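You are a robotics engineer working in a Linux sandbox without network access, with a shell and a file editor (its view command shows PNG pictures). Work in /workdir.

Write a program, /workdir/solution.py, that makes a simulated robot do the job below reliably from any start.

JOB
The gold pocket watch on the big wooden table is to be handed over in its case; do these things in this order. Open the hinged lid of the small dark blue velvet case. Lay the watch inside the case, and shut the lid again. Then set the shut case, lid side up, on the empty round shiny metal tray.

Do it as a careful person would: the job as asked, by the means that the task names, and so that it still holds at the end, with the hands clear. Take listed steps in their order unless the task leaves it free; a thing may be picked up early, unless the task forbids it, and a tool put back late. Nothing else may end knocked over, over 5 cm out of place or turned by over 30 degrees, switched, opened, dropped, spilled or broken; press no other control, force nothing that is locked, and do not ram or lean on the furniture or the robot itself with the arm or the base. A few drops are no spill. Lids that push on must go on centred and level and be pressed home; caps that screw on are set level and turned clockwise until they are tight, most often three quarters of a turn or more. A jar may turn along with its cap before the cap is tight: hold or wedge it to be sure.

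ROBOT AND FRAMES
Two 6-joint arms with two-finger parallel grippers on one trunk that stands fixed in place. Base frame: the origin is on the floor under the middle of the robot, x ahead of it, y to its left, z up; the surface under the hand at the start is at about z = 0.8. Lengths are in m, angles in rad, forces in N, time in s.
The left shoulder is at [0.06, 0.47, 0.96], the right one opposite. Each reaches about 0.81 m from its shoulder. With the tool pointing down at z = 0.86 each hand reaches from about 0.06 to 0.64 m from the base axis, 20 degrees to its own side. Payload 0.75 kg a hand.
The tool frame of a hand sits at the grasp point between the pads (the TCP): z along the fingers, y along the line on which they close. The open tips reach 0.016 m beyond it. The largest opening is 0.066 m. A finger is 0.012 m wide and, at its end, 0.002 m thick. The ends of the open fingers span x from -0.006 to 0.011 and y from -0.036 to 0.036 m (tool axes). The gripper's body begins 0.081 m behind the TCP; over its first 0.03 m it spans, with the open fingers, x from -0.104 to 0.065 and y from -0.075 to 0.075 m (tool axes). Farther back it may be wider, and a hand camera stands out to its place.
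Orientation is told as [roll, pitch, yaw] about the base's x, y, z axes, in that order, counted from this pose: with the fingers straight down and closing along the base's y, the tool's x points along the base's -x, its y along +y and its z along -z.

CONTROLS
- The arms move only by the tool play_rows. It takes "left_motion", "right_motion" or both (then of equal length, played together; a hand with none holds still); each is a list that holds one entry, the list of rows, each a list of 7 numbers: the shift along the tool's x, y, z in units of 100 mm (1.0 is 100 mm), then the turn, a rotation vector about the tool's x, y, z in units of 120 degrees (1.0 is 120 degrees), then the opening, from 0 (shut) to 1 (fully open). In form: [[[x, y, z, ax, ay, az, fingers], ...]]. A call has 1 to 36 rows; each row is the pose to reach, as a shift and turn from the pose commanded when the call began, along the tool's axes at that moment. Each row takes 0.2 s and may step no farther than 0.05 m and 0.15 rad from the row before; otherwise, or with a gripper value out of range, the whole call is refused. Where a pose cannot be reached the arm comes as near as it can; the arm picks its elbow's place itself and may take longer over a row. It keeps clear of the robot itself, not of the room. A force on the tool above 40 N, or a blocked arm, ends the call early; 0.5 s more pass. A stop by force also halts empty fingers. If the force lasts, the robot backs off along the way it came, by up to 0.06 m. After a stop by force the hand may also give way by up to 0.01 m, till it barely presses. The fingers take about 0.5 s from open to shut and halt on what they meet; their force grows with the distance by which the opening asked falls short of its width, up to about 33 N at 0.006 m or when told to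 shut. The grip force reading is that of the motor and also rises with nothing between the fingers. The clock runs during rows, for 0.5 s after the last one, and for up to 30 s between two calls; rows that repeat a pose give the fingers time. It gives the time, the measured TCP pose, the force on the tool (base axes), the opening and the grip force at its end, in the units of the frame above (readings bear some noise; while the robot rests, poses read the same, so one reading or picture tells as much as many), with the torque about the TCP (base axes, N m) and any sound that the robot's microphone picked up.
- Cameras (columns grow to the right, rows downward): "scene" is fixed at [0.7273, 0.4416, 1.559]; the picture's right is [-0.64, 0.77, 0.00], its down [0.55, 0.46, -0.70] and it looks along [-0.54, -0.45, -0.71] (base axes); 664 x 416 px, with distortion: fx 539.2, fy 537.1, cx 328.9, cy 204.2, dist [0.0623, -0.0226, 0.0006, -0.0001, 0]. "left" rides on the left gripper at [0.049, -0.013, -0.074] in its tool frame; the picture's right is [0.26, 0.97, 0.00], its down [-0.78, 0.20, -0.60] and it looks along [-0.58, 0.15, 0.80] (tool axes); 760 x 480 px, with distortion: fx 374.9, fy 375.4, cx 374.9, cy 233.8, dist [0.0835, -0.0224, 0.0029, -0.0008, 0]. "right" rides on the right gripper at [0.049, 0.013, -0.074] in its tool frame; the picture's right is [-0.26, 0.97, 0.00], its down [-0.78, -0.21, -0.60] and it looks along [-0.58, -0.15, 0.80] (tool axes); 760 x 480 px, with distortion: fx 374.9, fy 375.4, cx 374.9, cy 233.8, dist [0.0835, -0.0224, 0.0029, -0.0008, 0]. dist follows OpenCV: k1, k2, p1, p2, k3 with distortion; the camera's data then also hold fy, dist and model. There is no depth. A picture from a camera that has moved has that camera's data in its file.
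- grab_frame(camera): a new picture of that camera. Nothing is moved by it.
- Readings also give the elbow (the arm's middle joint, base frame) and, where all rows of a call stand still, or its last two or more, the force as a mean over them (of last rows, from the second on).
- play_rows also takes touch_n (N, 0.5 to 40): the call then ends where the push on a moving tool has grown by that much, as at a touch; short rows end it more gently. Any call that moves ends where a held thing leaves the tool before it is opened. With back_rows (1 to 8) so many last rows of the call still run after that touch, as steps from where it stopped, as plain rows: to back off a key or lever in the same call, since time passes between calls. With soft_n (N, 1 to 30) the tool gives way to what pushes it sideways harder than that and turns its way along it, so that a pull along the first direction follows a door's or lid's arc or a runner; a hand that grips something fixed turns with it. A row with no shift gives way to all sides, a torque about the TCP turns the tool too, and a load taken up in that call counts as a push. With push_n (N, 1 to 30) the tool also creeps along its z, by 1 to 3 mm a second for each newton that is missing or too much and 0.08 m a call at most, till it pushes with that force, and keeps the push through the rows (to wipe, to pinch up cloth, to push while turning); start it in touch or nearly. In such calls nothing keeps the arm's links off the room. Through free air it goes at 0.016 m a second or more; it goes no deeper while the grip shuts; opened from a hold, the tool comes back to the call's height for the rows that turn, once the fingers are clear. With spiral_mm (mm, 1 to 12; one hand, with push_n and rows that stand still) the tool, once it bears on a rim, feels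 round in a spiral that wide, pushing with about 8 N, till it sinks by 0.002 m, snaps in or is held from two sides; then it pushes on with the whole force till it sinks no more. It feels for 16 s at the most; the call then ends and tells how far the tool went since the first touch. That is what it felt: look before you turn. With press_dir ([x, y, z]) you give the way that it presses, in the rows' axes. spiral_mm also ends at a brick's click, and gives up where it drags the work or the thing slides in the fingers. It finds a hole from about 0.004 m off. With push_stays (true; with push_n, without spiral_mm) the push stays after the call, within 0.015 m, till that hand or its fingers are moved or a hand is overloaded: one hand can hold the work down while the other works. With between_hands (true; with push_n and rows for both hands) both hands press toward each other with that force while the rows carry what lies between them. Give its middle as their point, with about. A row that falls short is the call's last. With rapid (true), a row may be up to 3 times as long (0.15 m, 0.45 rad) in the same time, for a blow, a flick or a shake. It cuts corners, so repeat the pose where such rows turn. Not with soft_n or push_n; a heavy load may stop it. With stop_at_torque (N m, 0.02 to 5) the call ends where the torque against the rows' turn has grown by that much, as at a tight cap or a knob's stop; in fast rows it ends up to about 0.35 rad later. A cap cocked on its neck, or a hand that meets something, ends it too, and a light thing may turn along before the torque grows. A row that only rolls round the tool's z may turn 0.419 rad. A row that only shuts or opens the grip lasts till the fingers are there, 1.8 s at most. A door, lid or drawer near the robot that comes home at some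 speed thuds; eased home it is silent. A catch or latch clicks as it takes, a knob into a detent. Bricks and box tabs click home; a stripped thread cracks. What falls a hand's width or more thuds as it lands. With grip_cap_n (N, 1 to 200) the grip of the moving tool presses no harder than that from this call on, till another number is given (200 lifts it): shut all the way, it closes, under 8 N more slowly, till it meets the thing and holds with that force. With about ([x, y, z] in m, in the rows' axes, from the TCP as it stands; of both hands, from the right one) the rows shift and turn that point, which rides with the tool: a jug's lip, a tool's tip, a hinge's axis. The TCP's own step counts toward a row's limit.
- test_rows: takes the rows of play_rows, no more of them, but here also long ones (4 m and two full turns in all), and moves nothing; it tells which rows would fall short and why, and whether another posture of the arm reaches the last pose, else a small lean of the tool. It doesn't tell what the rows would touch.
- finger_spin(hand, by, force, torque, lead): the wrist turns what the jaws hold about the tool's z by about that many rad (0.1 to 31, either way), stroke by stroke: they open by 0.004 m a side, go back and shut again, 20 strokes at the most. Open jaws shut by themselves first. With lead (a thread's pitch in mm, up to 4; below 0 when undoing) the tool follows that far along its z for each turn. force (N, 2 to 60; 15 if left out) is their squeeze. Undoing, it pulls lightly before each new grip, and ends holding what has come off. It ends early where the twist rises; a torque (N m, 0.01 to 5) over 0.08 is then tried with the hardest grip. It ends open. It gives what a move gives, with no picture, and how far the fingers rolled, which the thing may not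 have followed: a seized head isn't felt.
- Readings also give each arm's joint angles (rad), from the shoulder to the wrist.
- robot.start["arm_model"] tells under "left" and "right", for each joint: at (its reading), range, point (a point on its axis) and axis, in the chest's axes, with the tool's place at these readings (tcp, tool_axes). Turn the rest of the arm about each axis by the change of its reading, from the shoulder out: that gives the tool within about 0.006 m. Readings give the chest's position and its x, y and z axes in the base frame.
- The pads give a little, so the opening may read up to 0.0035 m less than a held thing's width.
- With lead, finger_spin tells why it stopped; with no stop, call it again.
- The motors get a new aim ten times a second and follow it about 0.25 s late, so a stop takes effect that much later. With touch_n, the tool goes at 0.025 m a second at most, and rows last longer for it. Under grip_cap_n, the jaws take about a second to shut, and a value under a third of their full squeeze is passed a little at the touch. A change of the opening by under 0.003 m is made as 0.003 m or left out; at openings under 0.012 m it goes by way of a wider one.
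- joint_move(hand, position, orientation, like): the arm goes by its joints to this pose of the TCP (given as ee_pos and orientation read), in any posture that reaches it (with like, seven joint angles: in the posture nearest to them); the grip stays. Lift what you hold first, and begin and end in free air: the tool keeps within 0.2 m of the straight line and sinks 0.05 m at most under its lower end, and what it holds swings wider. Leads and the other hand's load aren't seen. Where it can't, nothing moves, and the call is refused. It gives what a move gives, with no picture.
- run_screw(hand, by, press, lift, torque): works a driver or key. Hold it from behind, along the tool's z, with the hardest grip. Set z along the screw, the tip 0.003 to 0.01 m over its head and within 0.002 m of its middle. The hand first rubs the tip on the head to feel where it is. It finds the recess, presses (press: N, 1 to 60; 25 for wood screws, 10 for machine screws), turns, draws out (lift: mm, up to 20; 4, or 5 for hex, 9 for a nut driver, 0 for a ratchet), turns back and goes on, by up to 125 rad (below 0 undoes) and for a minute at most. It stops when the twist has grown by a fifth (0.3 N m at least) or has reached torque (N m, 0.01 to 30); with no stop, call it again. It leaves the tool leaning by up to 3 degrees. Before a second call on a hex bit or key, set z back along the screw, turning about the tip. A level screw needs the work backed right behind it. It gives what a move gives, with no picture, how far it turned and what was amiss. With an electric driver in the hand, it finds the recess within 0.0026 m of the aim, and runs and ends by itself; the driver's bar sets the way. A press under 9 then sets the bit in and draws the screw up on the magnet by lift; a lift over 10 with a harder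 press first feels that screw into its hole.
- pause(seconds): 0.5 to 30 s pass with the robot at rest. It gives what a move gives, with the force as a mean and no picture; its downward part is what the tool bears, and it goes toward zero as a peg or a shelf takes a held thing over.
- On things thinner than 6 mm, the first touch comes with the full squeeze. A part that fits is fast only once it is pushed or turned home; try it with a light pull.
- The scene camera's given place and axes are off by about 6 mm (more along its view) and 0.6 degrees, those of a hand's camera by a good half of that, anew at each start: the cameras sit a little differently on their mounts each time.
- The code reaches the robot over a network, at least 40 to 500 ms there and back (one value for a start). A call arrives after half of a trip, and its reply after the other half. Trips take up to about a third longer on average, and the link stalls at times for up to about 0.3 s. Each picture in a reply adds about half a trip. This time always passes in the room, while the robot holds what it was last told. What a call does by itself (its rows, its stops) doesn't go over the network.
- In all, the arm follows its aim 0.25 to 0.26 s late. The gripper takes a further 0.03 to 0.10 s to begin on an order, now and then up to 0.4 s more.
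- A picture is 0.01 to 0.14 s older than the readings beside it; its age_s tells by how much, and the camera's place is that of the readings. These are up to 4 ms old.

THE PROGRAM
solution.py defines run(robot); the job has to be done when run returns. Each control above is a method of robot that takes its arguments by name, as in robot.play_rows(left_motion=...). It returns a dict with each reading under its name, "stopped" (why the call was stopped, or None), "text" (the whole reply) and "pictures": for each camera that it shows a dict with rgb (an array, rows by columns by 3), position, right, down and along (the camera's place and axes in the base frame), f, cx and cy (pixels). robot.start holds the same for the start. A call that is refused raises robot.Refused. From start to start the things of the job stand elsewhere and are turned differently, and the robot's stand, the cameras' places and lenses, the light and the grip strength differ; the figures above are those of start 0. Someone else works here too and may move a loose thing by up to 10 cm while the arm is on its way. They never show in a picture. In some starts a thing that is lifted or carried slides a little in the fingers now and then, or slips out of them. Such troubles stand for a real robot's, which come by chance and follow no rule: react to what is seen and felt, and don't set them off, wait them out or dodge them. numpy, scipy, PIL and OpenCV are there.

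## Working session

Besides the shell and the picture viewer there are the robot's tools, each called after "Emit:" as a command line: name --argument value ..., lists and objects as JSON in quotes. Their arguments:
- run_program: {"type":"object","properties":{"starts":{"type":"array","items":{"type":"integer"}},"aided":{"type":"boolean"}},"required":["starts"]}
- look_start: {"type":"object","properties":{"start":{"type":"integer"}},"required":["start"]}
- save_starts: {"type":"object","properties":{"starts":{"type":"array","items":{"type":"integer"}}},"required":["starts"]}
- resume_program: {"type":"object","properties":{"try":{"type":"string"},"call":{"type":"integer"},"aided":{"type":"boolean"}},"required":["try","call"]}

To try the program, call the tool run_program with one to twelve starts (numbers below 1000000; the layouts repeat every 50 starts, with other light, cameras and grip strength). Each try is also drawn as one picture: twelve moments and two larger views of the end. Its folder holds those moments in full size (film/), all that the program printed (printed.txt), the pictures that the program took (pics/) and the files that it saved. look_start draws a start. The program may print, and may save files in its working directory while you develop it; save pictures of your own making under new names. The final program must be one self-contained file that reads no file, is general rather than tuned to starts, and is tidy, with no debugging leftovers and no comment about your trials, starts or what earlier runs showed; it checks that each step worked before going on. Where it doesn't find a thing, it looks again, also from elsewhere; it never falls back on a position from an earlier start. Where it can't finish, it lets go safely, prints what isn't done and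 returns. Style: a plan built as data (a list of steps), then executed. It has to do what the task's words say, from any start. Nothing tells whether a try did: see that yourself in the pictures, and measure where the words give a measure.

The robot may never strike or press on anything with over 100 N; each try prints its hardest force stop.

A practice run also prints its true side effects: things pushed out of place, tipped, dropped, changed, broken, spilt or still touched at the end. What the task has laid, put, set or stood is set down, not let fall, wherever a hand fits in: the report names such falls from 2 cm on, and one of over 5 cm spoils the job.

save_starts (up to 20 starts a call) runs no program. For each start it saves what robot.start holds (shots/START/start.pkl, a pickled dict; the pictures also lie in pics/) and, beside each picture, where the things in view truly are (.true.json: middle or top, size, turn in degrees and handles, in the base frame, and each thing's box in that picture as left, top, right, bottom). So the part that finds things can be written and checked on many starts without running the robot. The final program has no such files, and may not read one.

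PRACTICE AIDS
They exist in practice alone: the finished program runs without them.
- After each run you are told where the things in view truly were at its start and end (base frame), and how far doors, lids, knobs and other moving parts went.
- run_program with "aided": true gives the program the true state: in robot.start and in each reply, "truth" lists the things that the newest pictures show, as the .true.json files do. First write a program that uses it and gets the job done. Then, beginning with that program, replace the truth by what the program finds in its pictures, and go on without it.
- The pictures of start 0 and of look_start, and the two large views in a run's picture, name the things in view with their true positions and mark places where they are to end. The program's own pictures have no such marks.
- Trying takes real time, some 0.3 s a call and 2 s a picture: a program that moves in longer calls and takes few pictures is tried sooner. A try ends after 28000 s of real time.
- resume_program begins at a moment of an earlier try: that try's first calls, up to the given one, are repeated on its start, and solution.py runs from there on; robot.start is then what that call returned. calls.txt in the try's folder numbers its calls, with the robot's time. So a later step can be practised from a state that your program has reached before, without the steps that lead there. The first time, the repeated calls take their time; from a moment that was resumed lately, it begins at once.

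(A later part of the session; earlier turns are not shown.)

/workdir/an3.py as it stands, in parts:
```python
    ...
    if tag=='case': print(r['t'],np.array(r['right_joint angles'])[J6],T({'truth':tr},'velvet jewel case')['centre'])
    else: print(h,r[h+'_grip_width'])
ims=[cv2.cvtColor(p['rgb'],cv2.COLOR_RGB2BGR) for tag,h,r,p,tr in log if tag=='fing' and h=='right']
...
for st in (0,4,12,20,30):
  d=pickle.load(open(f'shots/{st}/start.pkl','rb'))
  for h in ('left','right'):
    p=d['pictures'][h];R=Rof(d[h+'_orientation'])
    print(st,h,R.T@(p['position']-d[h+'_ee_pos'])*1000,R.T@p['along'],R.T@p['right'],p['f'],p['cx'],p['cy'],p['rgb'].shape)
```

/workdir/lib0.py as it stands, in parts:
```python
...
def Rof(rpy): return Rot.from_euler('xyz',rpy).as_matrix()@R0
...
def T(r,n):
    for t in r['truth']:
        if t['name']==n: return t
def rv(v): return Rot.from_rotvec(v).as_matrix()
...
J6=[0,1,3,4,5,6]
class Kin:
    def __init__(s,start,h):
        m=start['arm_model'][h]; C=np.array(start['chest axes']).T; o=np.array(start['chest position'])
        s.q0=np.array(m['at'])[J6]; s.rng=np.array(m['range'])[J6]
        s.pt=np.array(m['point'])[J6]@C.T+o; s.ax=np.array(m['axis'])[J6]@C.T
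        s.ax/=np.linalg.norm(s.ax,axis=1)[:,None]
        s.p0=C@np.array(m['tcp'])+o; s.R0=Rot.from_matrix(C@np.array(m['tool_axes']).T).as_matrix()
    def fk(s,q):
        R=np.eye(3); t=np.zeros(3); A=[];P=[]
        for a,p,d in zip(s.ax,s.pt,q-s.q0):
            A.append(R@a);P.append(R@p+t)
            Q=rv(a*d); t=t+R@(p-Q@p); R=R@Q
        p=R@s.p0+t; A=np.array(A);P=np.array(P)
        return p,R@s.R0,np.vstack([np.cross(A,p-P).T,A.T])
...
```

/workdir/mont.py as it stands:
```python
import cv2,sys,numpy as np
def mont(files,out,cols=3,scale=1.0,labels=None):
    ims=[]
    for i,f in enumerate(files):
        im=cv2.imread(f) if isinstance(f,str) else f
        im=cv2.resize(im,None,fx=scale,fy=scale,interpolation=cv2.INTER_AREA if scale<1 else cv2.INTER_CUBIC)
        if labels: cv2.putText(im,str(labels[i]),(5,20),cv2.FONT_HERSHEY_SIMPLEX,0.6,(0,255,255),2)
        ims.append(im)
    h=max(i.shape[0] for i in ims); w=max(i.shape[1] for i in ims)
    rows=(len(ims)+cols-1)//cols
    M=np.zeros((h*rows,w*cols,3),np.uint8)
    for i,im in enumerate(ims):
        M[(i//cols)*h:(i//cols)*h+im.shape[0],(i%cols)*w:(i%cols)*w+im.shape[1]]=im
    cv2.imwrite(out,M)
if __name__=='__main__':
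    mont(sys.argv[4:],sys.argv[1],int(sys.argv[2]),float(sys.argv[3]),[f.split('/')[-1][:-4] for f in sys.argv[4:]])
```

View /workdir/v/a.png

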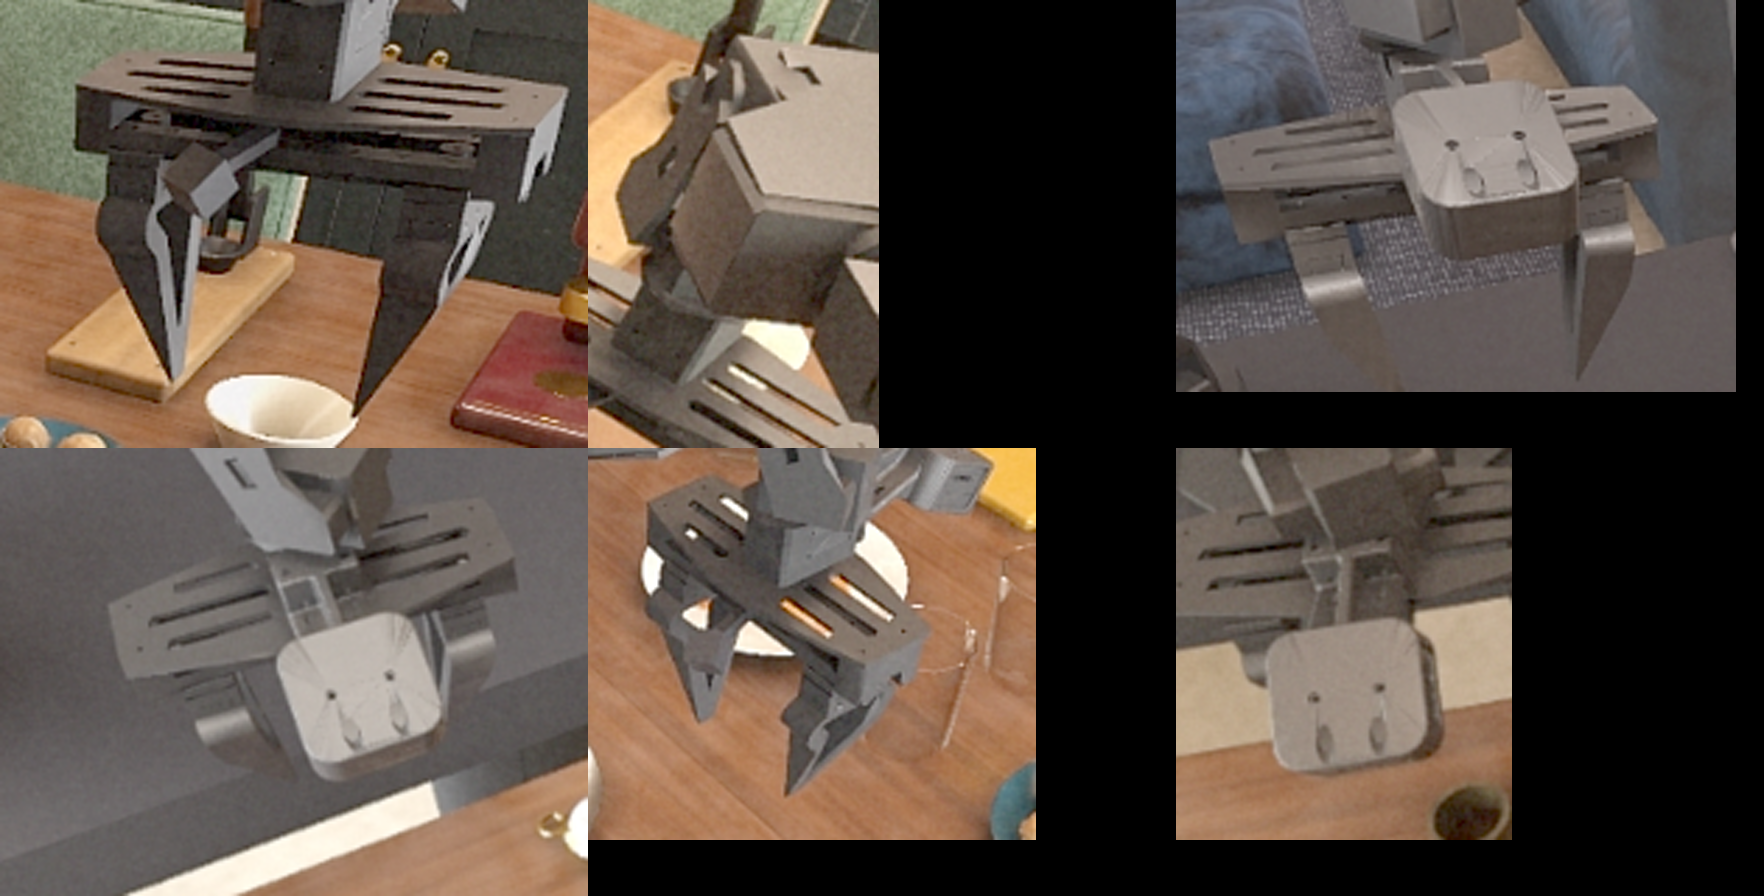

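```bash
cd /workdir; cat > fingfit.py <<'E'
from lib0 import *
import cv2,glob
from scipy.optimize import least_squares
np.set_printoptions(precision=3,suppress=True,linewidth=200)
def cam(r,p,h):
    R=Rof(r[h+'_orientation'])
    return Rot.from_matrix(R.T@np.c_[p['right'],p['down'],p['along']]).as_matrix(), R.T@(p['position']-r[h+'_ee_pos'])
def proj(P,Rc,tc,p):
    Q=(P-tc)@Rc; x=Q[:,0]/Q[:,2];y=Q[:,1]/Q[:,2];k1,k2,p1,p2,k3=p['dist'];r2=x*x+y*y;g=1+k1*r2+k2*r2*r2
    return np.c_[p['f']*(x*g+2*p1*x*y+p2*(r2+2*x*x))+p['cx'],p['fy']*(y*g+p1*(r2+2*y*y)+2*p2*x*y)+p['cy']]
def model(m,w):
    xa,xb,zt,t0,dx1,dy1,dx3,dy3,y0=m
    P=[];D=[];O=[]
    for sg in(-1,1):
        for s in np.linspace(.002,.028,14):
            P.append([xa+dx1*s,sg*(w/2+t0+dy1*s),zt-s]);D.append([dx1,sg*dy1,-1]);O.append([1,sg*1,0])
            if w>0.03: P.append([xb+dx3*s,sg*(w/2+y0+dy3*s),zt-s]);D.append([dx3,sg*dy3,-1]);O.append([-1,-sg*.3,0])
        if w>0.03:
          for s in np.linspace(.15,.85,8):
            P.append([xa+(xb-xa)*s,sg*(w/2+y0),zt]);D.append([1,0,0]);O.append([0,-sg,1])
    return np.array(P),np.array(D,float),np.array(O,float)
def edges(img,uv,n,L):
    s=np.arange(-L,L+.01,.5); t=np.c_[-n[:,1],n[:,0]]
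    pr=0
    for a in(-1,0,1):
        xy=(uv+a*t)[:,None]+s[None,:,None]*n[:,None]
        pr=pr+cv2.remap(img,xy[...,0].astype('f4'),xy[...,1].astype('f4'),cv2.INTER_LINEAR)/3
    g=pr[:,2:]-pr[:,:-2]; g=np.maximum(g[...,0],0); s=s[1:-1]
    k=np.argmax(g,1); w=g*(np.abs(s[None]-s[k][:,None])<=1.6)
    return uv+n*((w*s).sum(1)/(w.sum(1)+1e-9))[:,None], g.max(1)>8
def normals(P,D,O,Rc,tc,p):
    uv=proj(P,Rc,tc,p); t=proj(P+D*1e-4,Rc,tc,p)-uv; n=np.c_[-t[:,1],t[:,0]]; n/=np.linalg.norm(n,axis=1)[:,None]
    n*=np.sign(((proj(P+O*1e-4,Rc,tc,p)-uv)*n).sum(1))[:,None]; return uv,n
data=[]  # (group, w, Rc, tc, pic)
G=0
for st in(0,4,12):
    s,log=pickle.load(open(f'runs/005_start{st}/log.pkl','rb'))
    for h in('left','right'):
        for tag,hh,r,p,tr in log:
            if tag=='fing' and hh==h: data.append((G,r[h+'_grip_width'],*cam(r,p,h),p))
        G+=1
for st in range(40):
    d=pickle.load(open(f'shots/{st}/start.pkl','rb'))
    for h in('left','right'): data.append((G,d[h+'_grip_width'],*cam(d,d['pictures'][h],h),d['pictures'][h]));G+=1
m=np.array([.0052,-.0052,.0165,.001,.33,.45,-.1,.12,0]); X=np.zeros((G,6))
# manual seed of the line directions
g,w,Rc,tc,p=[x for x in data if x[0]==3][0]
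def px(k,x,y): return np.array([(x-(k%2)*950)/1.9+130,(y-(k//2)*570)/1.9+60])
W=[.0659,.044,.0221,0]
for nm,o,x0 in(('e1',[(0,-1,251,240,0,372),(0,1,707,127,948,148),(1,-1,1271,224,950,405),(1,1,1577,148,1898,197),(2,-1,391,776,75,990),(2,1,549,737,893,824),(3,-1,1411,762,1125,973),(3,1,1422,759,1667,858)],.005),('e3',[(0,-1,281,291,231,568),(0,1,700,199,901,568),(1,-1,1297,277,1259,568),(1,1,1574,217,1723,568),(2,-1,412,832,393,1138),(2,1,548,800,670,1138)],-.005)):
    def f(v):
        out=[]
        for k,sg,a,b,c,d in o:
            A=px(k,a,b);t=px(k,c,d)-A;n=np.array([-t[1],t[0]])/np.hypot(*t)
            out+=list((proj(np.array([[v[0]+v[2]*s,.0013+sg*(W[k]/2+v[1]+v[3]*s),.02-s] for s in(0,.02)]),Rc,tc,p)-A)@n)
        return np.array(out)
    z=least_squares(f,[x0,0,0,.2],x_scale=[.001,.001,.1,.1]); print(nm,z.x*[1000,1000,1,1],np.std(z.fun))
    if nm=='e1': m[4:6]=z.x[2:]
    else: m[6:8]=z.x[2:]
SC=np.array([.0001]*4+[.01]*4+[.0001])
for it,L in enumerate((16,12,8,5,3,3,3,3)):
    H=np.zeros((9+6*G,9+6*G));b=np.zeros(9+6*G);rs=[]
    for g,w,Rc,tc,p in data:
        img=p['rgb'].astype('f4')
        uv,n=normals(*model(m,w),rv(X[g,3:])@Rc,tc+X[g,:3],p)
        e,ok=edges(img,uv,n,L)
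        def res(v): return ((proj(model(v[:9],w)[0],rv(v[12:])@Rc,tc+v[9:12],p)-e)*n).sum(1)
        v=np.r_[m,X[g]]; r=res(v); J=np.array([(res(v+np.eye(15)[i]*1e-6)-r)/1e-6 for i in range(15)]).T
        wt=ok/(1+(r/(L/4))**2)/0.5**2/4; ix=np.r_[0:9,9+6*g:15+6*g]
        H[np.ix_(ix,ix)]+=J.T@(J*wt[:,None]); b[ix]+=J.T@(wt*r); rs.append(np.median(np.abs(r[ok])))
    pw=np.tile([1/.002**2]*3+[1/.0035**2]*3,G); H[np.arange(9,9+6*G),np.arange(9,9+6*G)]+=pw; b[9:]+=pw*X.ravel()
    if it<2: H[:9,:9]+=np.diag(1/(SC*.1)**2)
    d=-np.linalg.solve(H,b); m+=d[:9]; X+=d[9:].reshape(G,6)
    print(it,m*[1000,1000,1000,1000,1,1,1,1,1000],np.median(rs),np.max(rs))
print('mean L',X[6::2].mean(0)*1000,'mean R',X[7::2].mean(0)*1000,'std',X[6:].std(0)*1000, 'max',np.abs(X).max(0)*1000)
print(X[:6]*1000)
E
python3 fingfit.py
```

```text
e1 [4.662 1.52  0.233 0.39 ] 0.8750896307086754
e3 [-4.491 -0.482 -0.377  0.113] 0.36258181179153576
0 [ 5.192 -5.189 16.501  1.001  0.225  0.388 -0.377  0.111 -0.007] 6.7454674748295975 14.319278899376682
1 [ 5.161 -5.155 16.501  1.     0.217  0.388 -0.373  0.108 -0.009] 0.5294057563186221 7.014905049833965
2 [ 7.384 -2.62  15.842  0.783  0.205  0.418 -0.34   0.089 -0.395] 0.2874820718723765 4.5668045295790165
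3 [ 7.434 -2.591 15.812  0.763  0.204  0.421 -0.34   0.089 -0.393] 0.09947405563560802 3.7906569108487833
4 [ 7.446 -2.566 15.797  0.824  0.204  0.419 -0.34   0.089 -0.39 ] 0.08975006853331113 2.2576849550013502
5 [ 7.455 -2.552 15.767  0.852  0.205  0.418 -0.34   0.089 -0.385] 0.08541669315041098 2.2689237486638794
6 [ 7.467 -2.533 15.728  0.874  0.205  0.418 -0.339  0.088 -0.384] 0.08638071602239689 2.2112686266973345
7 [ 7.475 -2.52  15.708  0.892  0.205  0.417 -0.339  0.088 -0.383] 0.08472714327361704 2.1275604600837505
mean L [ 0.046 -0.183  0.447  0.046 -0.018 -0.578] mean R [-0.216 -0.56  -0.171 -0.709 -0.091  1.517] std [2.364 1.856 3.622 2.258 1.139 4.01 ] max [ 5.119  4.671  8.814  7.321  3.91  13.879]
[[-1.113 -2.99  -1.483  1.416  0.819 -2.113]
 [ 1.02  -1.31   0.631 -1.39   1.489  3.585]
 [-0.513 -1.909  1.506  3.641 -1.127 -0.416]
 [ 1.692 -1.128 -4.126  1.274  1.806  1.253]
 [ 5.016  0.476 -7.133 -1.988  0.07   3.871]
 [ 0.716 -2.392 -0.452  1.969  0.405 -1.427]]
```

```bash
cd /workdir
cat > vis0.py <<'E'
from lib0 import *
import cv2
class View:
    def __init__(s,pic):
        s.img=pic['rgb'].astype('f4'); s.pic=pic
        s.R=Rot.from_matrix(np.c_[pic['right'],pic['down'],pic['along']]).as_matrix(); s.t=np.array(pic['position'],float)
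    def px(s,Q):
        p=s.pic; x=Q[:,0]/Q[:,2];y=Q[:,1]/Q[:,2];k1,k2,p1,p2,k3=p['dist'];r2=x*x+y*y;g=1+k1*r2+k2*r2*r2
        return np.c_[p['f']*(x*g+2*p1*x*y+p2*(r2+2*x*x))+p['cx'],p['fy']*(y*g+p1*(r2+2*y*y)+2*p2*x*y)+p['cy']]
def profiles(img,uv,n,L):
    s=np.arange(-L,L+.01,.5); t=np.c_[-n[:,1],n[:,0]]; pr=0
    for a in(-1,0,1):
        xy=((uv+a*t)[:,None]+s[None,:,None]*n[:,None]).astype('f4')
        pr=pr+cv2.remap(img,xy[...,0],xy[...,1],cv2.INTER_LINEAR,borderMode=cv2.BORDER_REPLICATE)/3
    return s,pr
def fingers(w):
    P=[];D=[];O=[]
    for sg in(-1,1):
        for s in np.linspace(.002,.028,14):
            P.append([.0075+.205*s,sg*(w/2+.0009+.417*s),.0157-s]);D.append([.205,sg*.417,-1]);O.append([1,sg,0])
            P.append([-.0025-.339*s,sg*(w/2-.0004+.088*s),.0157-s]);D.append([-.339,sg*.088,-1]);O.append([-1,-sg*.3,0])
        for s in np.linspace(.15,.85,8):
            P.append([.0075-.01*s,sg*(w/2-.0004),.0157]);D.append([1,0,0]);O.append([0,-sg,1])
    return np.array(P),np.array(D,float),np.array(O,float)
def mount(r,pic,h):
    v=View(pic);R=Rof(r[h+'_orientation']);Rc=R.T@v.R;tc=R.T@(v.t-r[h+'_ee_pos'])
    P,D,O=fingers(r[h+'_grip_width']);x=np.zeros(6)
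    f=lambda x,P:v.px((P-tc-x[:3])@rv(x[3:])@Rc)
    for L in(24,16,10,6,4,3,3):
        uv=f(x,P);t=f(x,P+D*1e-4)-uv;n=np.c_[-t[:,1],t[:,0]];n/=np.linalg.norm(n,axis=1)[:,None];n*=np.sign(((f(x,P+O*1e-4)-uv)*n).sum(1))[:,None]
        s,pr=profiles(v.img[...,0],uv,n,L);g=np.maximum(pr[:,2:]-pr[:,:-2],0);s=s[1:-1];k=g.argmax(1);w=g*(abs(s-s[k][:,None])<=1.6)
        d=(w*s).sum(1)/(w.sum(1)+1e-9);J=np.array([((f(x+np.eye(6)[i]*1e-6,P)-uv)*n).sum(1)/1e-6 for i in range(6)]).T
        wt=(g.max(1)>8)/(1+(d/(L/4))**2);pw=np.array([1/.003**2]*3+[1/.0035**2]*3)
        x=x+np.linalg.solve(J.T@(J*wt[:,None])+np.diag(pw),J.T@(wt*d)-pw*x)
    return Rc,tc,rv(-x[3:])@Rc,tc+x[:3],x,np.mean(abs(d)<.6)
def sphere(n=120):
    k=np.arange(n)+.5;z=1-2*k/n;a=k*2.39996;return np.c_[np.sqrt(1-z*z)*np.cos(a),np.sqrt(1-z*z)*np.sin(a),z]
SP=np.vstack([sphere(400),np.eye(3),-np.eye(3)])
def rbox(lo,hi,r):
    lo=np.array(lo)+r;hi=np.array(hi)-r
    return np.where(SP>0,hi,lo)+r*SP
def outline(v,P,f,step=6):
    uv=f(P);k=cv2.convexHull(uv.astype('f4'),returnPoints=False,clockwise=False).ravel();Q=[];N=[]
    c=uv[k].mean(0)
    for a,b in zip(k,np.roll(k,-1)):
        t=uv[b]-uv[a];l=np.hypot(*t)
        if l<1.5: continue
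        n=np.array([t[1],-t[0]])/l; n*=np.sign(n@(uv[a]-c)); m=max(1,int(l/step))
        for s in(np.arange(m)+.5)/m: Q.append(P[a]+s*(P[b]-P[a]));N.append(n)
    return np.array(Q),np.array(N),uv[k]
def blue(img): return (img[...,2]-img[...,0])/(img[...,2]+img[...,0]+12)
E
cat > an5.py <<'E'
from vis0 import *
from mont import mont
np.set_printoptions(precision=1,suppress=True,linewidth=200)
def casepts(g):
    rl,rb,top,hx,hy,bx,by=g
    return np.vstack([rbox([-hx,-hy,.022],[hx,hy,top],rl),rbox([-bx,-by,0],[bx,by,.022],rb)])
g0=np.array([.003,.0015,.036,.03,.045,.03,.045])
V=[];ims=[]
for st in(0,4,12):
    s,log=pickle.load(open(f'runs/005_start{st}/log.pkl','rb'))
    Rn,tn,Rc,tc,x,q=mount(s,s['pictures']['right'],'right'); print(st,x*1000,q)
    for tag,h,r,p,tr in log:
        if tag!='case': continue
        v=View(p);Rt=v.R@Rn.T;pt=v.t-Rt@tn
        c=T({'truth':tr},'velvet jewel case');C=np.array(c['centre']);C[2]=.8;Ry=rv([0,0,np.radians(c['yaw']-90)])
        def F(x,P,v=v,Rt=Rt,pt=pt,C=C,Ry=Ry,Rc=Rc,tc=tc): return v.px(((P@Ry.T+C-pt-x[:3])@rv(x[3:])@Rt-tc)@Rc)
        x=np.zeros(6);B=blue(v.img);P=casepts(g0)
        m=(B>0.15).astype('u1');m=cv2.morphologyEx(m,cv2.MORPH_OPEN,np.ones((3,3)))
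        for L in(50,40,30,20,14,10,6,4,3,3):
            Q,n,hull=outline(v,P,lambda P:F(x,P));uv=F(x,Q)
            s_,pr=profiles(v.img,uv,n,L+3)
            b=blue(pr);gr=np.linalg.norm(pr[:,2:]-pr[:,:-2],axis=2)
            ins=b[:,:-12];out=b[:,12:];sc=gr[:,5:-5]*(ins>.1)*(out<.03)*(pr[:,12:,0]>pr[:,:-12,0]+8)
            s2=s_[6:-6];k=sc.argmax(1);w=gr[:,5:-5]*(abs(s2-s2[k][:,None])<=1.6);d=(w*s2).sum(1)/(w.sum(1)+1e-9)
            ok=(sc.max(1)>5)&(uv>4).all(1)&(uv<[755,475]).all(1)
            J=np.array([((F(x+np.eye(6)[i]*1e-6,Q)-uv)*n).sum(1)/1e-6 for i in range(6)]).T
            wt=ok/(1+(d/(L/4))**2)*(1 if L<8 else .1);pw=np.array([1/.01**2]*3+[1/.07**2]*3)
            x=x+np.linalg.solve(J.T@(J*wt[:,None])+np.diag(pw),J.T@(wt*d)-pw*x)
        cov=np.sqrt(np.diag(np.linalg.inv(J.T@(J*wt[:,None])+np.diag(pw))))
        print(' e',x[:3]*1000,'E',np.degrees(x[3:]),'Etool',np.degrees(Rt.T@x[3:]),'ok %.2f res %.2f'%(ok.mean(),np.median(abs(d[ok]))),'q',np.degrees(np.array(r['right_joint angles'])[J6]).round(),'dp',(pt-r['right_ee_pos'])*1000)
        im=cv2.cvtColor(p['rgb'],cv2.COLOR_RGB2BGR);cv2.polylines(im,[np.int32(hull*16)],True,(0,255,0),1,cv2.LINE_AA,4)
        if st==12: ims.append(im)
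        V.append((F,x,v))
mont(ims[:6],'v/a.png',3,.8)
E
python3 an5.py | sed 's/  */ /g'
```

```text
0 [ 0.8 -1.2 0.3 -2. 0.9 4.5] 0.9722222222222222
 e [-5.5 -1.7 3.6] E [ 0.9 -0.1 2.2] Etool [-0.8 -0.2 -2.2] ok 0.52 res 0.12 q [ 39. 12. 105. 0. 64. 39.] dp [0.3 0. 0.3]
 e [-5.5 -2.1 3.1] E [ 1.1 -0.6 2.4] Etool [-1.1 -0.6 -2.4] ok 0.56 res 0.08 q [ 39. 14. 108. 0. 59. 39.] dp [-0.1 0. 0.3]
 e [-4.3 -6.3 -2.3] E [-1. -1. 2.] Etool [ 0. -1. -2.2] ok 0.50 res 0.28 q [ 54. 7. 129. -42. 36. 87.] dp [-0.1 0. 0.2]
 e [-0.5 -0.5 6.4] E [2.7 1.3 1.6] Etool [-1.6 1.3 -2.8] ok 0.80 res 0.08 q [30. 33. 79. 14. 94. 28.] dp [ 0.4 -0.1 0. ]
 e [-1.3 -3.6 3.9] E [0.3 0.5 2. ] Etool [-0.5 -0.2 -2. ] ok 0.65 res 0.10 q [ 33. 16. 105. 0. 61. -56.] dp [ 0. 0.2 -0. ]
 e [-3.5 -3.9 3.4] E [0.2 0.2 1.8] Etool [ 0.6 -0.2 -1.7] ok 0.80 res 0.28 q [ 44. 26. 89. -16. 82. -41.] dp [ 0.1 0.3 -0.2]
 e [ 1.4 -5.5 3.2] E [ 1.1 -0.8 1.5] Etool [-0. -1. -1.7] ok 0.79 res 0.33 q [ 16. 13. 120. 39. 47. -101.] dp [-0.1 0.1 0.2]
 e [-0.2 -1.1 5. ] E [-0.2 -1.4 2.3] Etool [-0. 1.5 -2.3] ok 0.70 res 0.29 q [ 34. 21. 96. 0. 64. -138.] dp [ 0. -0.1 0.2]
 e [ 5.7 -1.9 1.1] E [2.7 2.2 1.6] Etool [ 1.3 -2.6 -2.5] ok 0.73 res 0.15 q [ 25. 42. 69. 15. 94. -149.] dp [ 0.1 -0.2 0.2]
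 e [0.3 1. 3.2] E [0.6 0.8 1.9] Etool [ 0.8 0.5 -2. ] ok 0.58 res 0.04 q [ 40. 22. 96. 0. 64. 130.] dp [ 0.1 -0.1 0.1]
 e [-0.5 1.9 1.2] E [0.4 1.7 1.7] Etool [ 0.6 0.4 -2.3] ok 0.25 res 0.08 q [ 50. 39. 74. -18. 91. 143.] dp [-0. 0.1 0.2]
4 [ 2.1 -1.6 -4. 0.6 1.1 -1. ] 1.0
 e [-0.9 5.5 3.9] E [-0.1 -0.8 0.3] Etool [ 0.1 -0.8 -0.3] ok 0.94 res 0.37 q [35. 18. 97. 0. 66. 35.] dp [-0.1 -0.3 -0.3]
 e [-2.8 2.9 3.3] E [ 1.6 -1.9 0.9] Etool [-1.6 -1.9 -0.9] ok 0.87 res 0.41 q [ 35. 19. 100. 0. 61. 35.] dp [-0.4 -0. -0.3]
 e [-9.7 9.5 3.3] E [ 1.2 -1.2 1.6] Etool [-1.8 -1.2 -0.8] ok 0.78 res 0.08 q [ 48. 11. 123. -39. 34. 78.] dp [ 0.1 -0.1 -0.4]
 e [-3.9 2.4 -0. ] E [ 0.5 -3. -0.2] Etool [-0.5 -3. -0. ] ok 0.84 res 0.10 q [ 27. 40. 66. 13. 100. 27.] dp [-0.2 -0.2 -0.1]
 e [-1.3 2. 3.2] E [-0.3 -2. 0.3] Etool [ 2. 0.3 -0.3] ok 0.89 res 0.06 q [ 29. 22. 96. 0. 64. -60.] dp [ 0.4 -0.2 -0.5]
 e [-1.4 4.1 3. ] E [ 0.1 -1.7 0.7] Etool [ 1.8 -0.1 -0. ] ok 0.79 res 0.08 q [ 40. 31. 81. -17. 85. -46.] dp [ 0.4 0.1 -0.4]
 e [-2.3 -3. 0.7] E [-1.6 -2.1 0.2] Etool [ 1.8 1.6 -1.1] ok 0.88 res 0.09 q [ 14. 19. 111. 37. 51. -100.] dp [ 0.3 -0.2 -0.2]
 e [1. 4.2 3.1] E [-0.4 -2.5 1. ] Etool [-0. 2.5 -1. ] ok 0.57 res 0.14 q [ 30. 27. 86. 0. 68. -141.] dp [ 0.3 0.5 -0.4]
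 e [ 2. 2.8 -2.6] E [-0.8 -1.5 0.4] Etool [-0.7 1.6 -0.1] ok 0.59 res 0.13 q [ 23. 51. 51. 14. 103. -149.] dp [-0.2 0.5 -0.4]
 e [1.5 7.5 4.9] E [ 1. -1.5 -0. ] Etool [-1.5 1. 0. ] ok 0.84 res 0.12 q [ 36. 28. 87. 0. 68. 126.] dp [-0.5 0. -0.4]
 e [ 0.2 11.3 0.7] E [ 0.6 -1.4 0.5] Etool [-1.5 0.6 0.2] ok 0.72 res 0.15 q [ 47. 45. 63. -19. 94. 138.] dp [-0. 0.1 -0.3]
12 [ 0.9 -2.5 -1. 1.9 -0.7 -2.9] 1.0
 e [-6.7 5.5 4.9] E [ 3.9 -1.8 -4.9] Etool [-4. -1.7 4.8] ok 0.50 res 0.12 q [45. 23. 90. 0. 69. 45.] dp [-0. -0.2 0.1]
 e [-6.7 4.8 4. ] E [ 4.5 -2.1 -4.5] Etool [-4.5 -2.1 4.5] ok 0.52 res 0.10 q [45. 23. 92. 0. 64. 45.] dp [-0.3 -0.1 0.1]
 e [-12.7 7.2 2.7] E [ 4.6 0.5 -4.1] Etool [-2.2 0.6 5.8] ok 0.47 res 0.38 q [ 58. 17. 114. -38. 41. 85.] dp [-0.3 -0.1 0.4]
 e [-3.8 5.2 3.8] E [ 1.6 -1.7 -5.3] Etool [-4. -1.6 3.9] ok 0.80 res 0.13 q [ 35. 43. 60. 16. 101. 35.] dp [0.2 0.3 0.4]
 e [-1.7 3.1 5.3] E [ 3.6 -0.1 -5. ] Etool [-0.1 -3.8 4.8] ok 0.74 res 0.35 q [ 39. 25. 92. 0. 66. -50.] dp [ 0. -0.1 0.3]
 e [-5.7 8.5 1.9] E [ 0.5 -2.3 -4.2] Etool [ 0.5 -0.6 4.8] ok 0.56 res 0.16 q [ 48. 37. 69. -15. 91. -40.] dp [0.1 0. 0.5]
 e [ 3.4 -4.2 3.8] E [ 2.6 0.7 -6. ] Etool [ 2.2 -2.8 5.5] ok 0.78 res 0.13 q [ 25. 19. 111. 37. 46. -90.] dp [ 0.4 -0.3 0.1]
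 e [0.3 5.6 4.6] E [ 2.7 -0.2 -5.1] Etool [ 2.8 -0.2 5.1] ok 0.65 res 0.17 q [ 39. 30. 80. 0. 70. -132.] dp [0.3 0.2 0.6]
 e [1.5 4.1 2.1] E [ 1. -0.7 -5.2] Etool [3.5 0.5 4. ] ok 0.57 res 0.14 q [ 31. 54. 47. 18. 103. -140.] dp [0.3 0.2 0.3]
 e [-2.5 7.9 4.7] E [ 2.6 -0.8 -4.7] Etool [-0.7 2.7 4.7] ok 0.52 res 0.08 q [ 45. 32. 79. 0. 71. 134.] dp [-0.5 0.5 0.1]
 e [-5.6 10. -2.3] E [ 1.9 -2.1 -3. ] Etool [-0.4 2. 3.6] ok 0.49 res 0.17 q [ 53. 55. 44. -17. 105. 142.] dp [-0.2 0.2 0. ]
```

View /workdir/v/a.png

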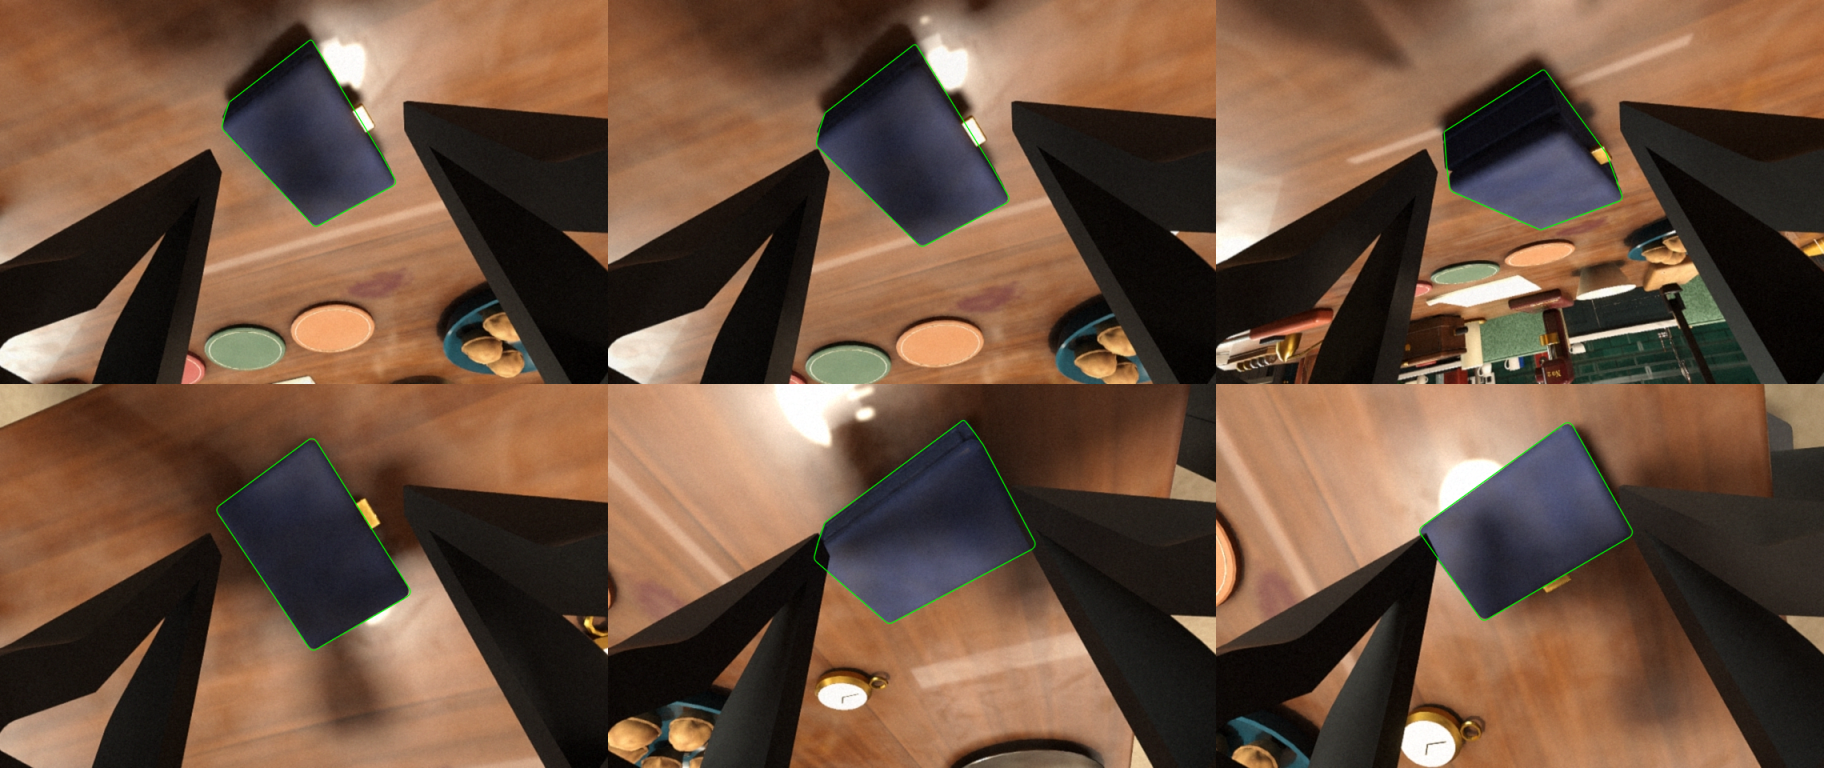

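```bash
cd /workdir
cat > an6.py <<'E'
from vis0 import *
from mont import mont
np.set_printoptions(precision=1,suppress=True,linewidth=200)
def casepts(g):
    rl,rb,top,hx,hy,bx,by=g
    return np.vstack([rbox([-hx,-hy,.022],[hx,hy,top],rl),rbox([-bx,-by,0],[bx,by,.022],rb)])
def outl(P,f,step=5):
    uv=f(P);k=cv2.convexHull(uv.astype('f4'),returnPoints=False).ravel();I=[];N=[];c=uv[k].mean(0)
    for a,b in zip(k,np.roll(k,-1)):
        t=uv[b]-uv[a];l=np.hypot(*t)
        if l<1.2 or (a<len(SP))!=(b<len(SP)): continue
        n=np.array([t[1],-t[0]])/l; n*=np.sign(n@(uv[a]-c)); m=max(1,int(l/step))
        for s in(np.arange(m)+.5)/m: I.append((a,b,s));N.append(n)
    I=np.array(I);return I[:,0].astype(int),I[:,1].astype(int),I[:,2:],np.array(N)
def prof(img,uv,n,L):
    s=np.arange(-L,L+.01,.5); t=np.c_[-n[:,1],n[:,0]]; pr=0
    for a in(-2,-1,0,1,2):
        xy=((uv+a*t)[:,None]+s[None,:,None]*n[:,None]).astype('f4')
        pr=pr+cv2.remap(img,xy[...,0],xy[...,1],cv2.INTER_LINEAR,borderMode=cv2.BORDER_REPLICATE)/5
    return s,pr
g=np.array([.003,.0015,.036,.03,.045,.03,.045]);g0=g.copy()
V=[]
for si,st in enumerate((0,4,12)):
    s,log=pickle.load(open(f'runs/005_start{st}/log.pkl','rb'));K=Kin(s,'right')
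    Rn,tn,Rc,tc,x,q=mount(s,s['pictures']['right'],'right')
    for tag,h,r,p,tr in log:
        if tag!='case': continue
        v=View(p);Rt=v.R@Rn.T;pt=v.t-Rt@tn
        c=T({'truth':tr},'velvet jewel case');C=np.array(c['centre']);C[2]=.8;Ry=rv([0,0,np.radians(c['yaw']-90)])
        def F(x,P,v=v,Rt=Rt,pt=pt,C=C,Ry=Ry,Rc=Rc,tc=tc): return v.px(((P@Ry.T+C-pt-x[:3])@rv(x[3:])@Rt-tc)@Rc)
        V.append((si,F,v,K.fk(np.array(r['right_joint angles'])[J6])[2],Rt))
N=len(V);X=np.zeros((N,6));D=np.zeros((3,12))
for it,L in enumerate((50,40,30,20,14,10,6,4,3,3,3,3,3)):
    n_=7+36+6*N;H=np.zeros((n_,n_));b=np.zeros(n_);RS=[]
    for i,(si,F,v,Jk,Rt) in enumerate(V):
        Jk=np.c_[Jk,np.r_[np.eye(3),np.zeros((3,3))],np.r_[np.zeros((3,3)),Rt]]
        x=Jk@D[si]+X[i];P=casepts(g);a,b_,s,n=outl(P,lambda P:F(x,P))
        def uvf(z): P=casepts(z[:7]);return F(z[7:],P[a]+s*(P[b_]-P[a]))
        z=np.r_[g,x];uv=uvf(z)
        s_,pr=prof(v.img,uv,n,L+3)
        bl=blue(pr);gr=np.maximum(pr[:,2:,0]-pr[:,:-2,0],0)
        sc=gr[:,5:-5]*(bl[:,:-12]>.04)*(bl[:,12:]<bl[:,:-12]-.12)*(bl[:,12:]<.02)*(pr[:,12:,0]>pr[:,:-12,0]+6)
        s2=s_[6:-6];k=sc.argmax(1);w=gr[:,5:-5]*(abs(s2-s2[k][:,None])<=1.6);d=(w*s2).sum(1)/(w.sum(1)+1e-9)
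        ok=(sc.max(1)>2)&(uv>4).all(1)&(uv<[755,475]).all(1)
        J=np.array([((uvf(z+np.eye(13)[j]*1e-6)-uv)*n).sum(1)/1e-6 for j in range(13)]).T
        J=np.c_[J[:,:7],J[:,7:]@Jk,J[:,7:]];ix=np.r_[0:7,7+12*si:19+12*si,43+6*i:49+6*i]
        wt=ok/(1+(d/(L/4))**2)*(1 if L<8 else .1)
        H[np.ix_(ix,ix)]+=J.T@(J*wt[:,None]);b[ix]+=J.T@(wt*d);RS.append((ok.mean(),np.median(abs(d[ok]))))
    sg=np.r_[np.full(7,1e-6 if L>3 else .001),np.tile([.01]*3+[.04]*3+[.003]*3+[.02]*3,3),np.tile([.003]*3+[.015]*3,N)];sg[4]=1e-6
    cur=np.r_[g-g0,D.ravel(),X.ravel()];d=np.linalg.solve(H+np.diag(1/sg**2),b-cur/sg**2)
    g=g+d[:7];D+=d[7:43].reshape(3,12);X+=d[43:].reshape(N,6)
print('geom',np.round(g*1000,2));print(np.degrees(D[:,:6]),D[:,6:9]*1000,np.degrees(D[:,9:]),sep='\n')
for i in range(N): print(V[i][0],X[i,:3]*1000,np.degrees(X[i,3:]),'%.2f %.2f'%RS[i])
print(X[:,:3].std(0)*1000,np.degrees(X[:,3:].std(0)))
E
python3 an6.py | sed 's/  */ /g'
```

```text
geom [ 5.4 1.6 35.3 30. 45. 30. 45. ]
[[-0.5 -0.1 0.1 1.1 0.2 -2.4]
 [ 0.5 -0.1 0.1 -1.1 -1.7 0.4]
 [-0.1 -0.3 0.3 1.9 -2.5 3.4]]
[[ 0.7 -1.3 0.6]
 [-4.6 0.8 0.1]
 [-5. -2.5 0.8]]
[[-0. 0.2 -0.6]
 [ 0.1 0.2 0.1]
 [ 0. -0.3 0.8]]
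0 [-1.7 0.1 0.2] [-0. -0. 0.1] 0.94 0.11
0 [-1.5 0.1 0.1] [-0. 0.1 0. ] 0.89 0.06
0 [-2.1 -0.5 -1.3] [-0.2 -0.3 -0.1] 0.89 0.12
0 [-0.8 0.3 1.8] [ 0.2 0.1 -0.1] 0.94 0.16
0 [ 0. -0.8 0.6] [-0.5 0.2 0.1] 0.85 0.20
0 [ 0.6 -1.9 0.9] [0.2 0.4 0.2] 0.91 0.12
0 [ 0.2 -0.8 -0.4] [-0.1 -0. -0. ] 1.00 0.19
0 [ 2. -1.1 0.3] [ 0.2 -0.2 -0.1] 0.90 0.12
0 [ 2.7 -0.4 -0.7] [ 0.2 0.2 -0.2] 0.91 0.06
0 [0.7 1.8 0.2] [ 0.1 -0.1 0. ] 0.95 0.07
0 [ 0.7 1.9 -1. ] [-0.2 -0.1 0. ] 0.62 0.09
1 [-1.7 1.4 0.6] [-0. -0.2 -0.2] 0.92 0.08
1 [-1.4 1.2 0.2] [-0.1 -0.2 -0.3] 0.87 0.07
1 [-2.7 1.6 -0.2] [-0.2 -0.3 -0.2] 0.91 0.07
1 [-0.5 0.3 0.5] [-0.3 0.6 -0.3] 0.83 0.08
1 [-1. -1.4 0.5] [-0. -0.1 -0.3] 0.89 0.08
1 [-1.1 -0.9 0.6] [-0.2 0.2 -0.3] 0.86 0.06
1 [ 0.1 -2.4 0. ] [-0. -0.4 0.4] 0.88 0.08
1 [ 1.7 -0.9 0.2] [0. 0.1 0.3] 0.72 0.11
1 [ 1.1 -1.8 -0.8] [ 0.2 -0.4 0.5] 0.70 0.08
1 [0.7 1.8 0.1] [-0.3 -0.3 0.1] 1.00 0.10
1 [ 0.1 1.8 -1.5] [-0. 0. -0.] 0.57 0.07
2 [-1. 0.7 0.7] [ 0. -0.1 -0.2] 0.73 0.06
2 [-1.1 0.8 0.6] [ 0.1 -0. -0.1] 0.75 0.09
2 [-1.9 1.9 0.4] [-0.1 -0.2 -0.1] 0.82 0.09
2 [-0.6 -0.7 0.5] [ 0.2 0.5 -0.3] 0.96 0.12
2 [-0.7 -1.4 0.5] [ 0.1 -0.3 -0.3] 0.80 0.11
2 [-0.5 -1.1 0.4] [ 0.1 0.1 -0.3] 0.74 0.14
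2 [-1. -2.3 -0.7] [ 0.2 -0.3 -0.1] 0.86 0.06
2 [ 1.4 -1.5 -0.1] [ 0.2 -0. -0.1] 0.83 0.05
2 [ 0.2 -1.2 -1.7] [-0.2 0. -0.2] 0.64 0.11
2 [0.7 0.8 0.7] [ 0. -0.2 0.5] 0.83 0.11
2 [-0.5 1.4 -0.5] [0. 0.1 0.2] 0.92 0.10
[1.2 1.3 0.7] [0.2 0.2 0.2]
```

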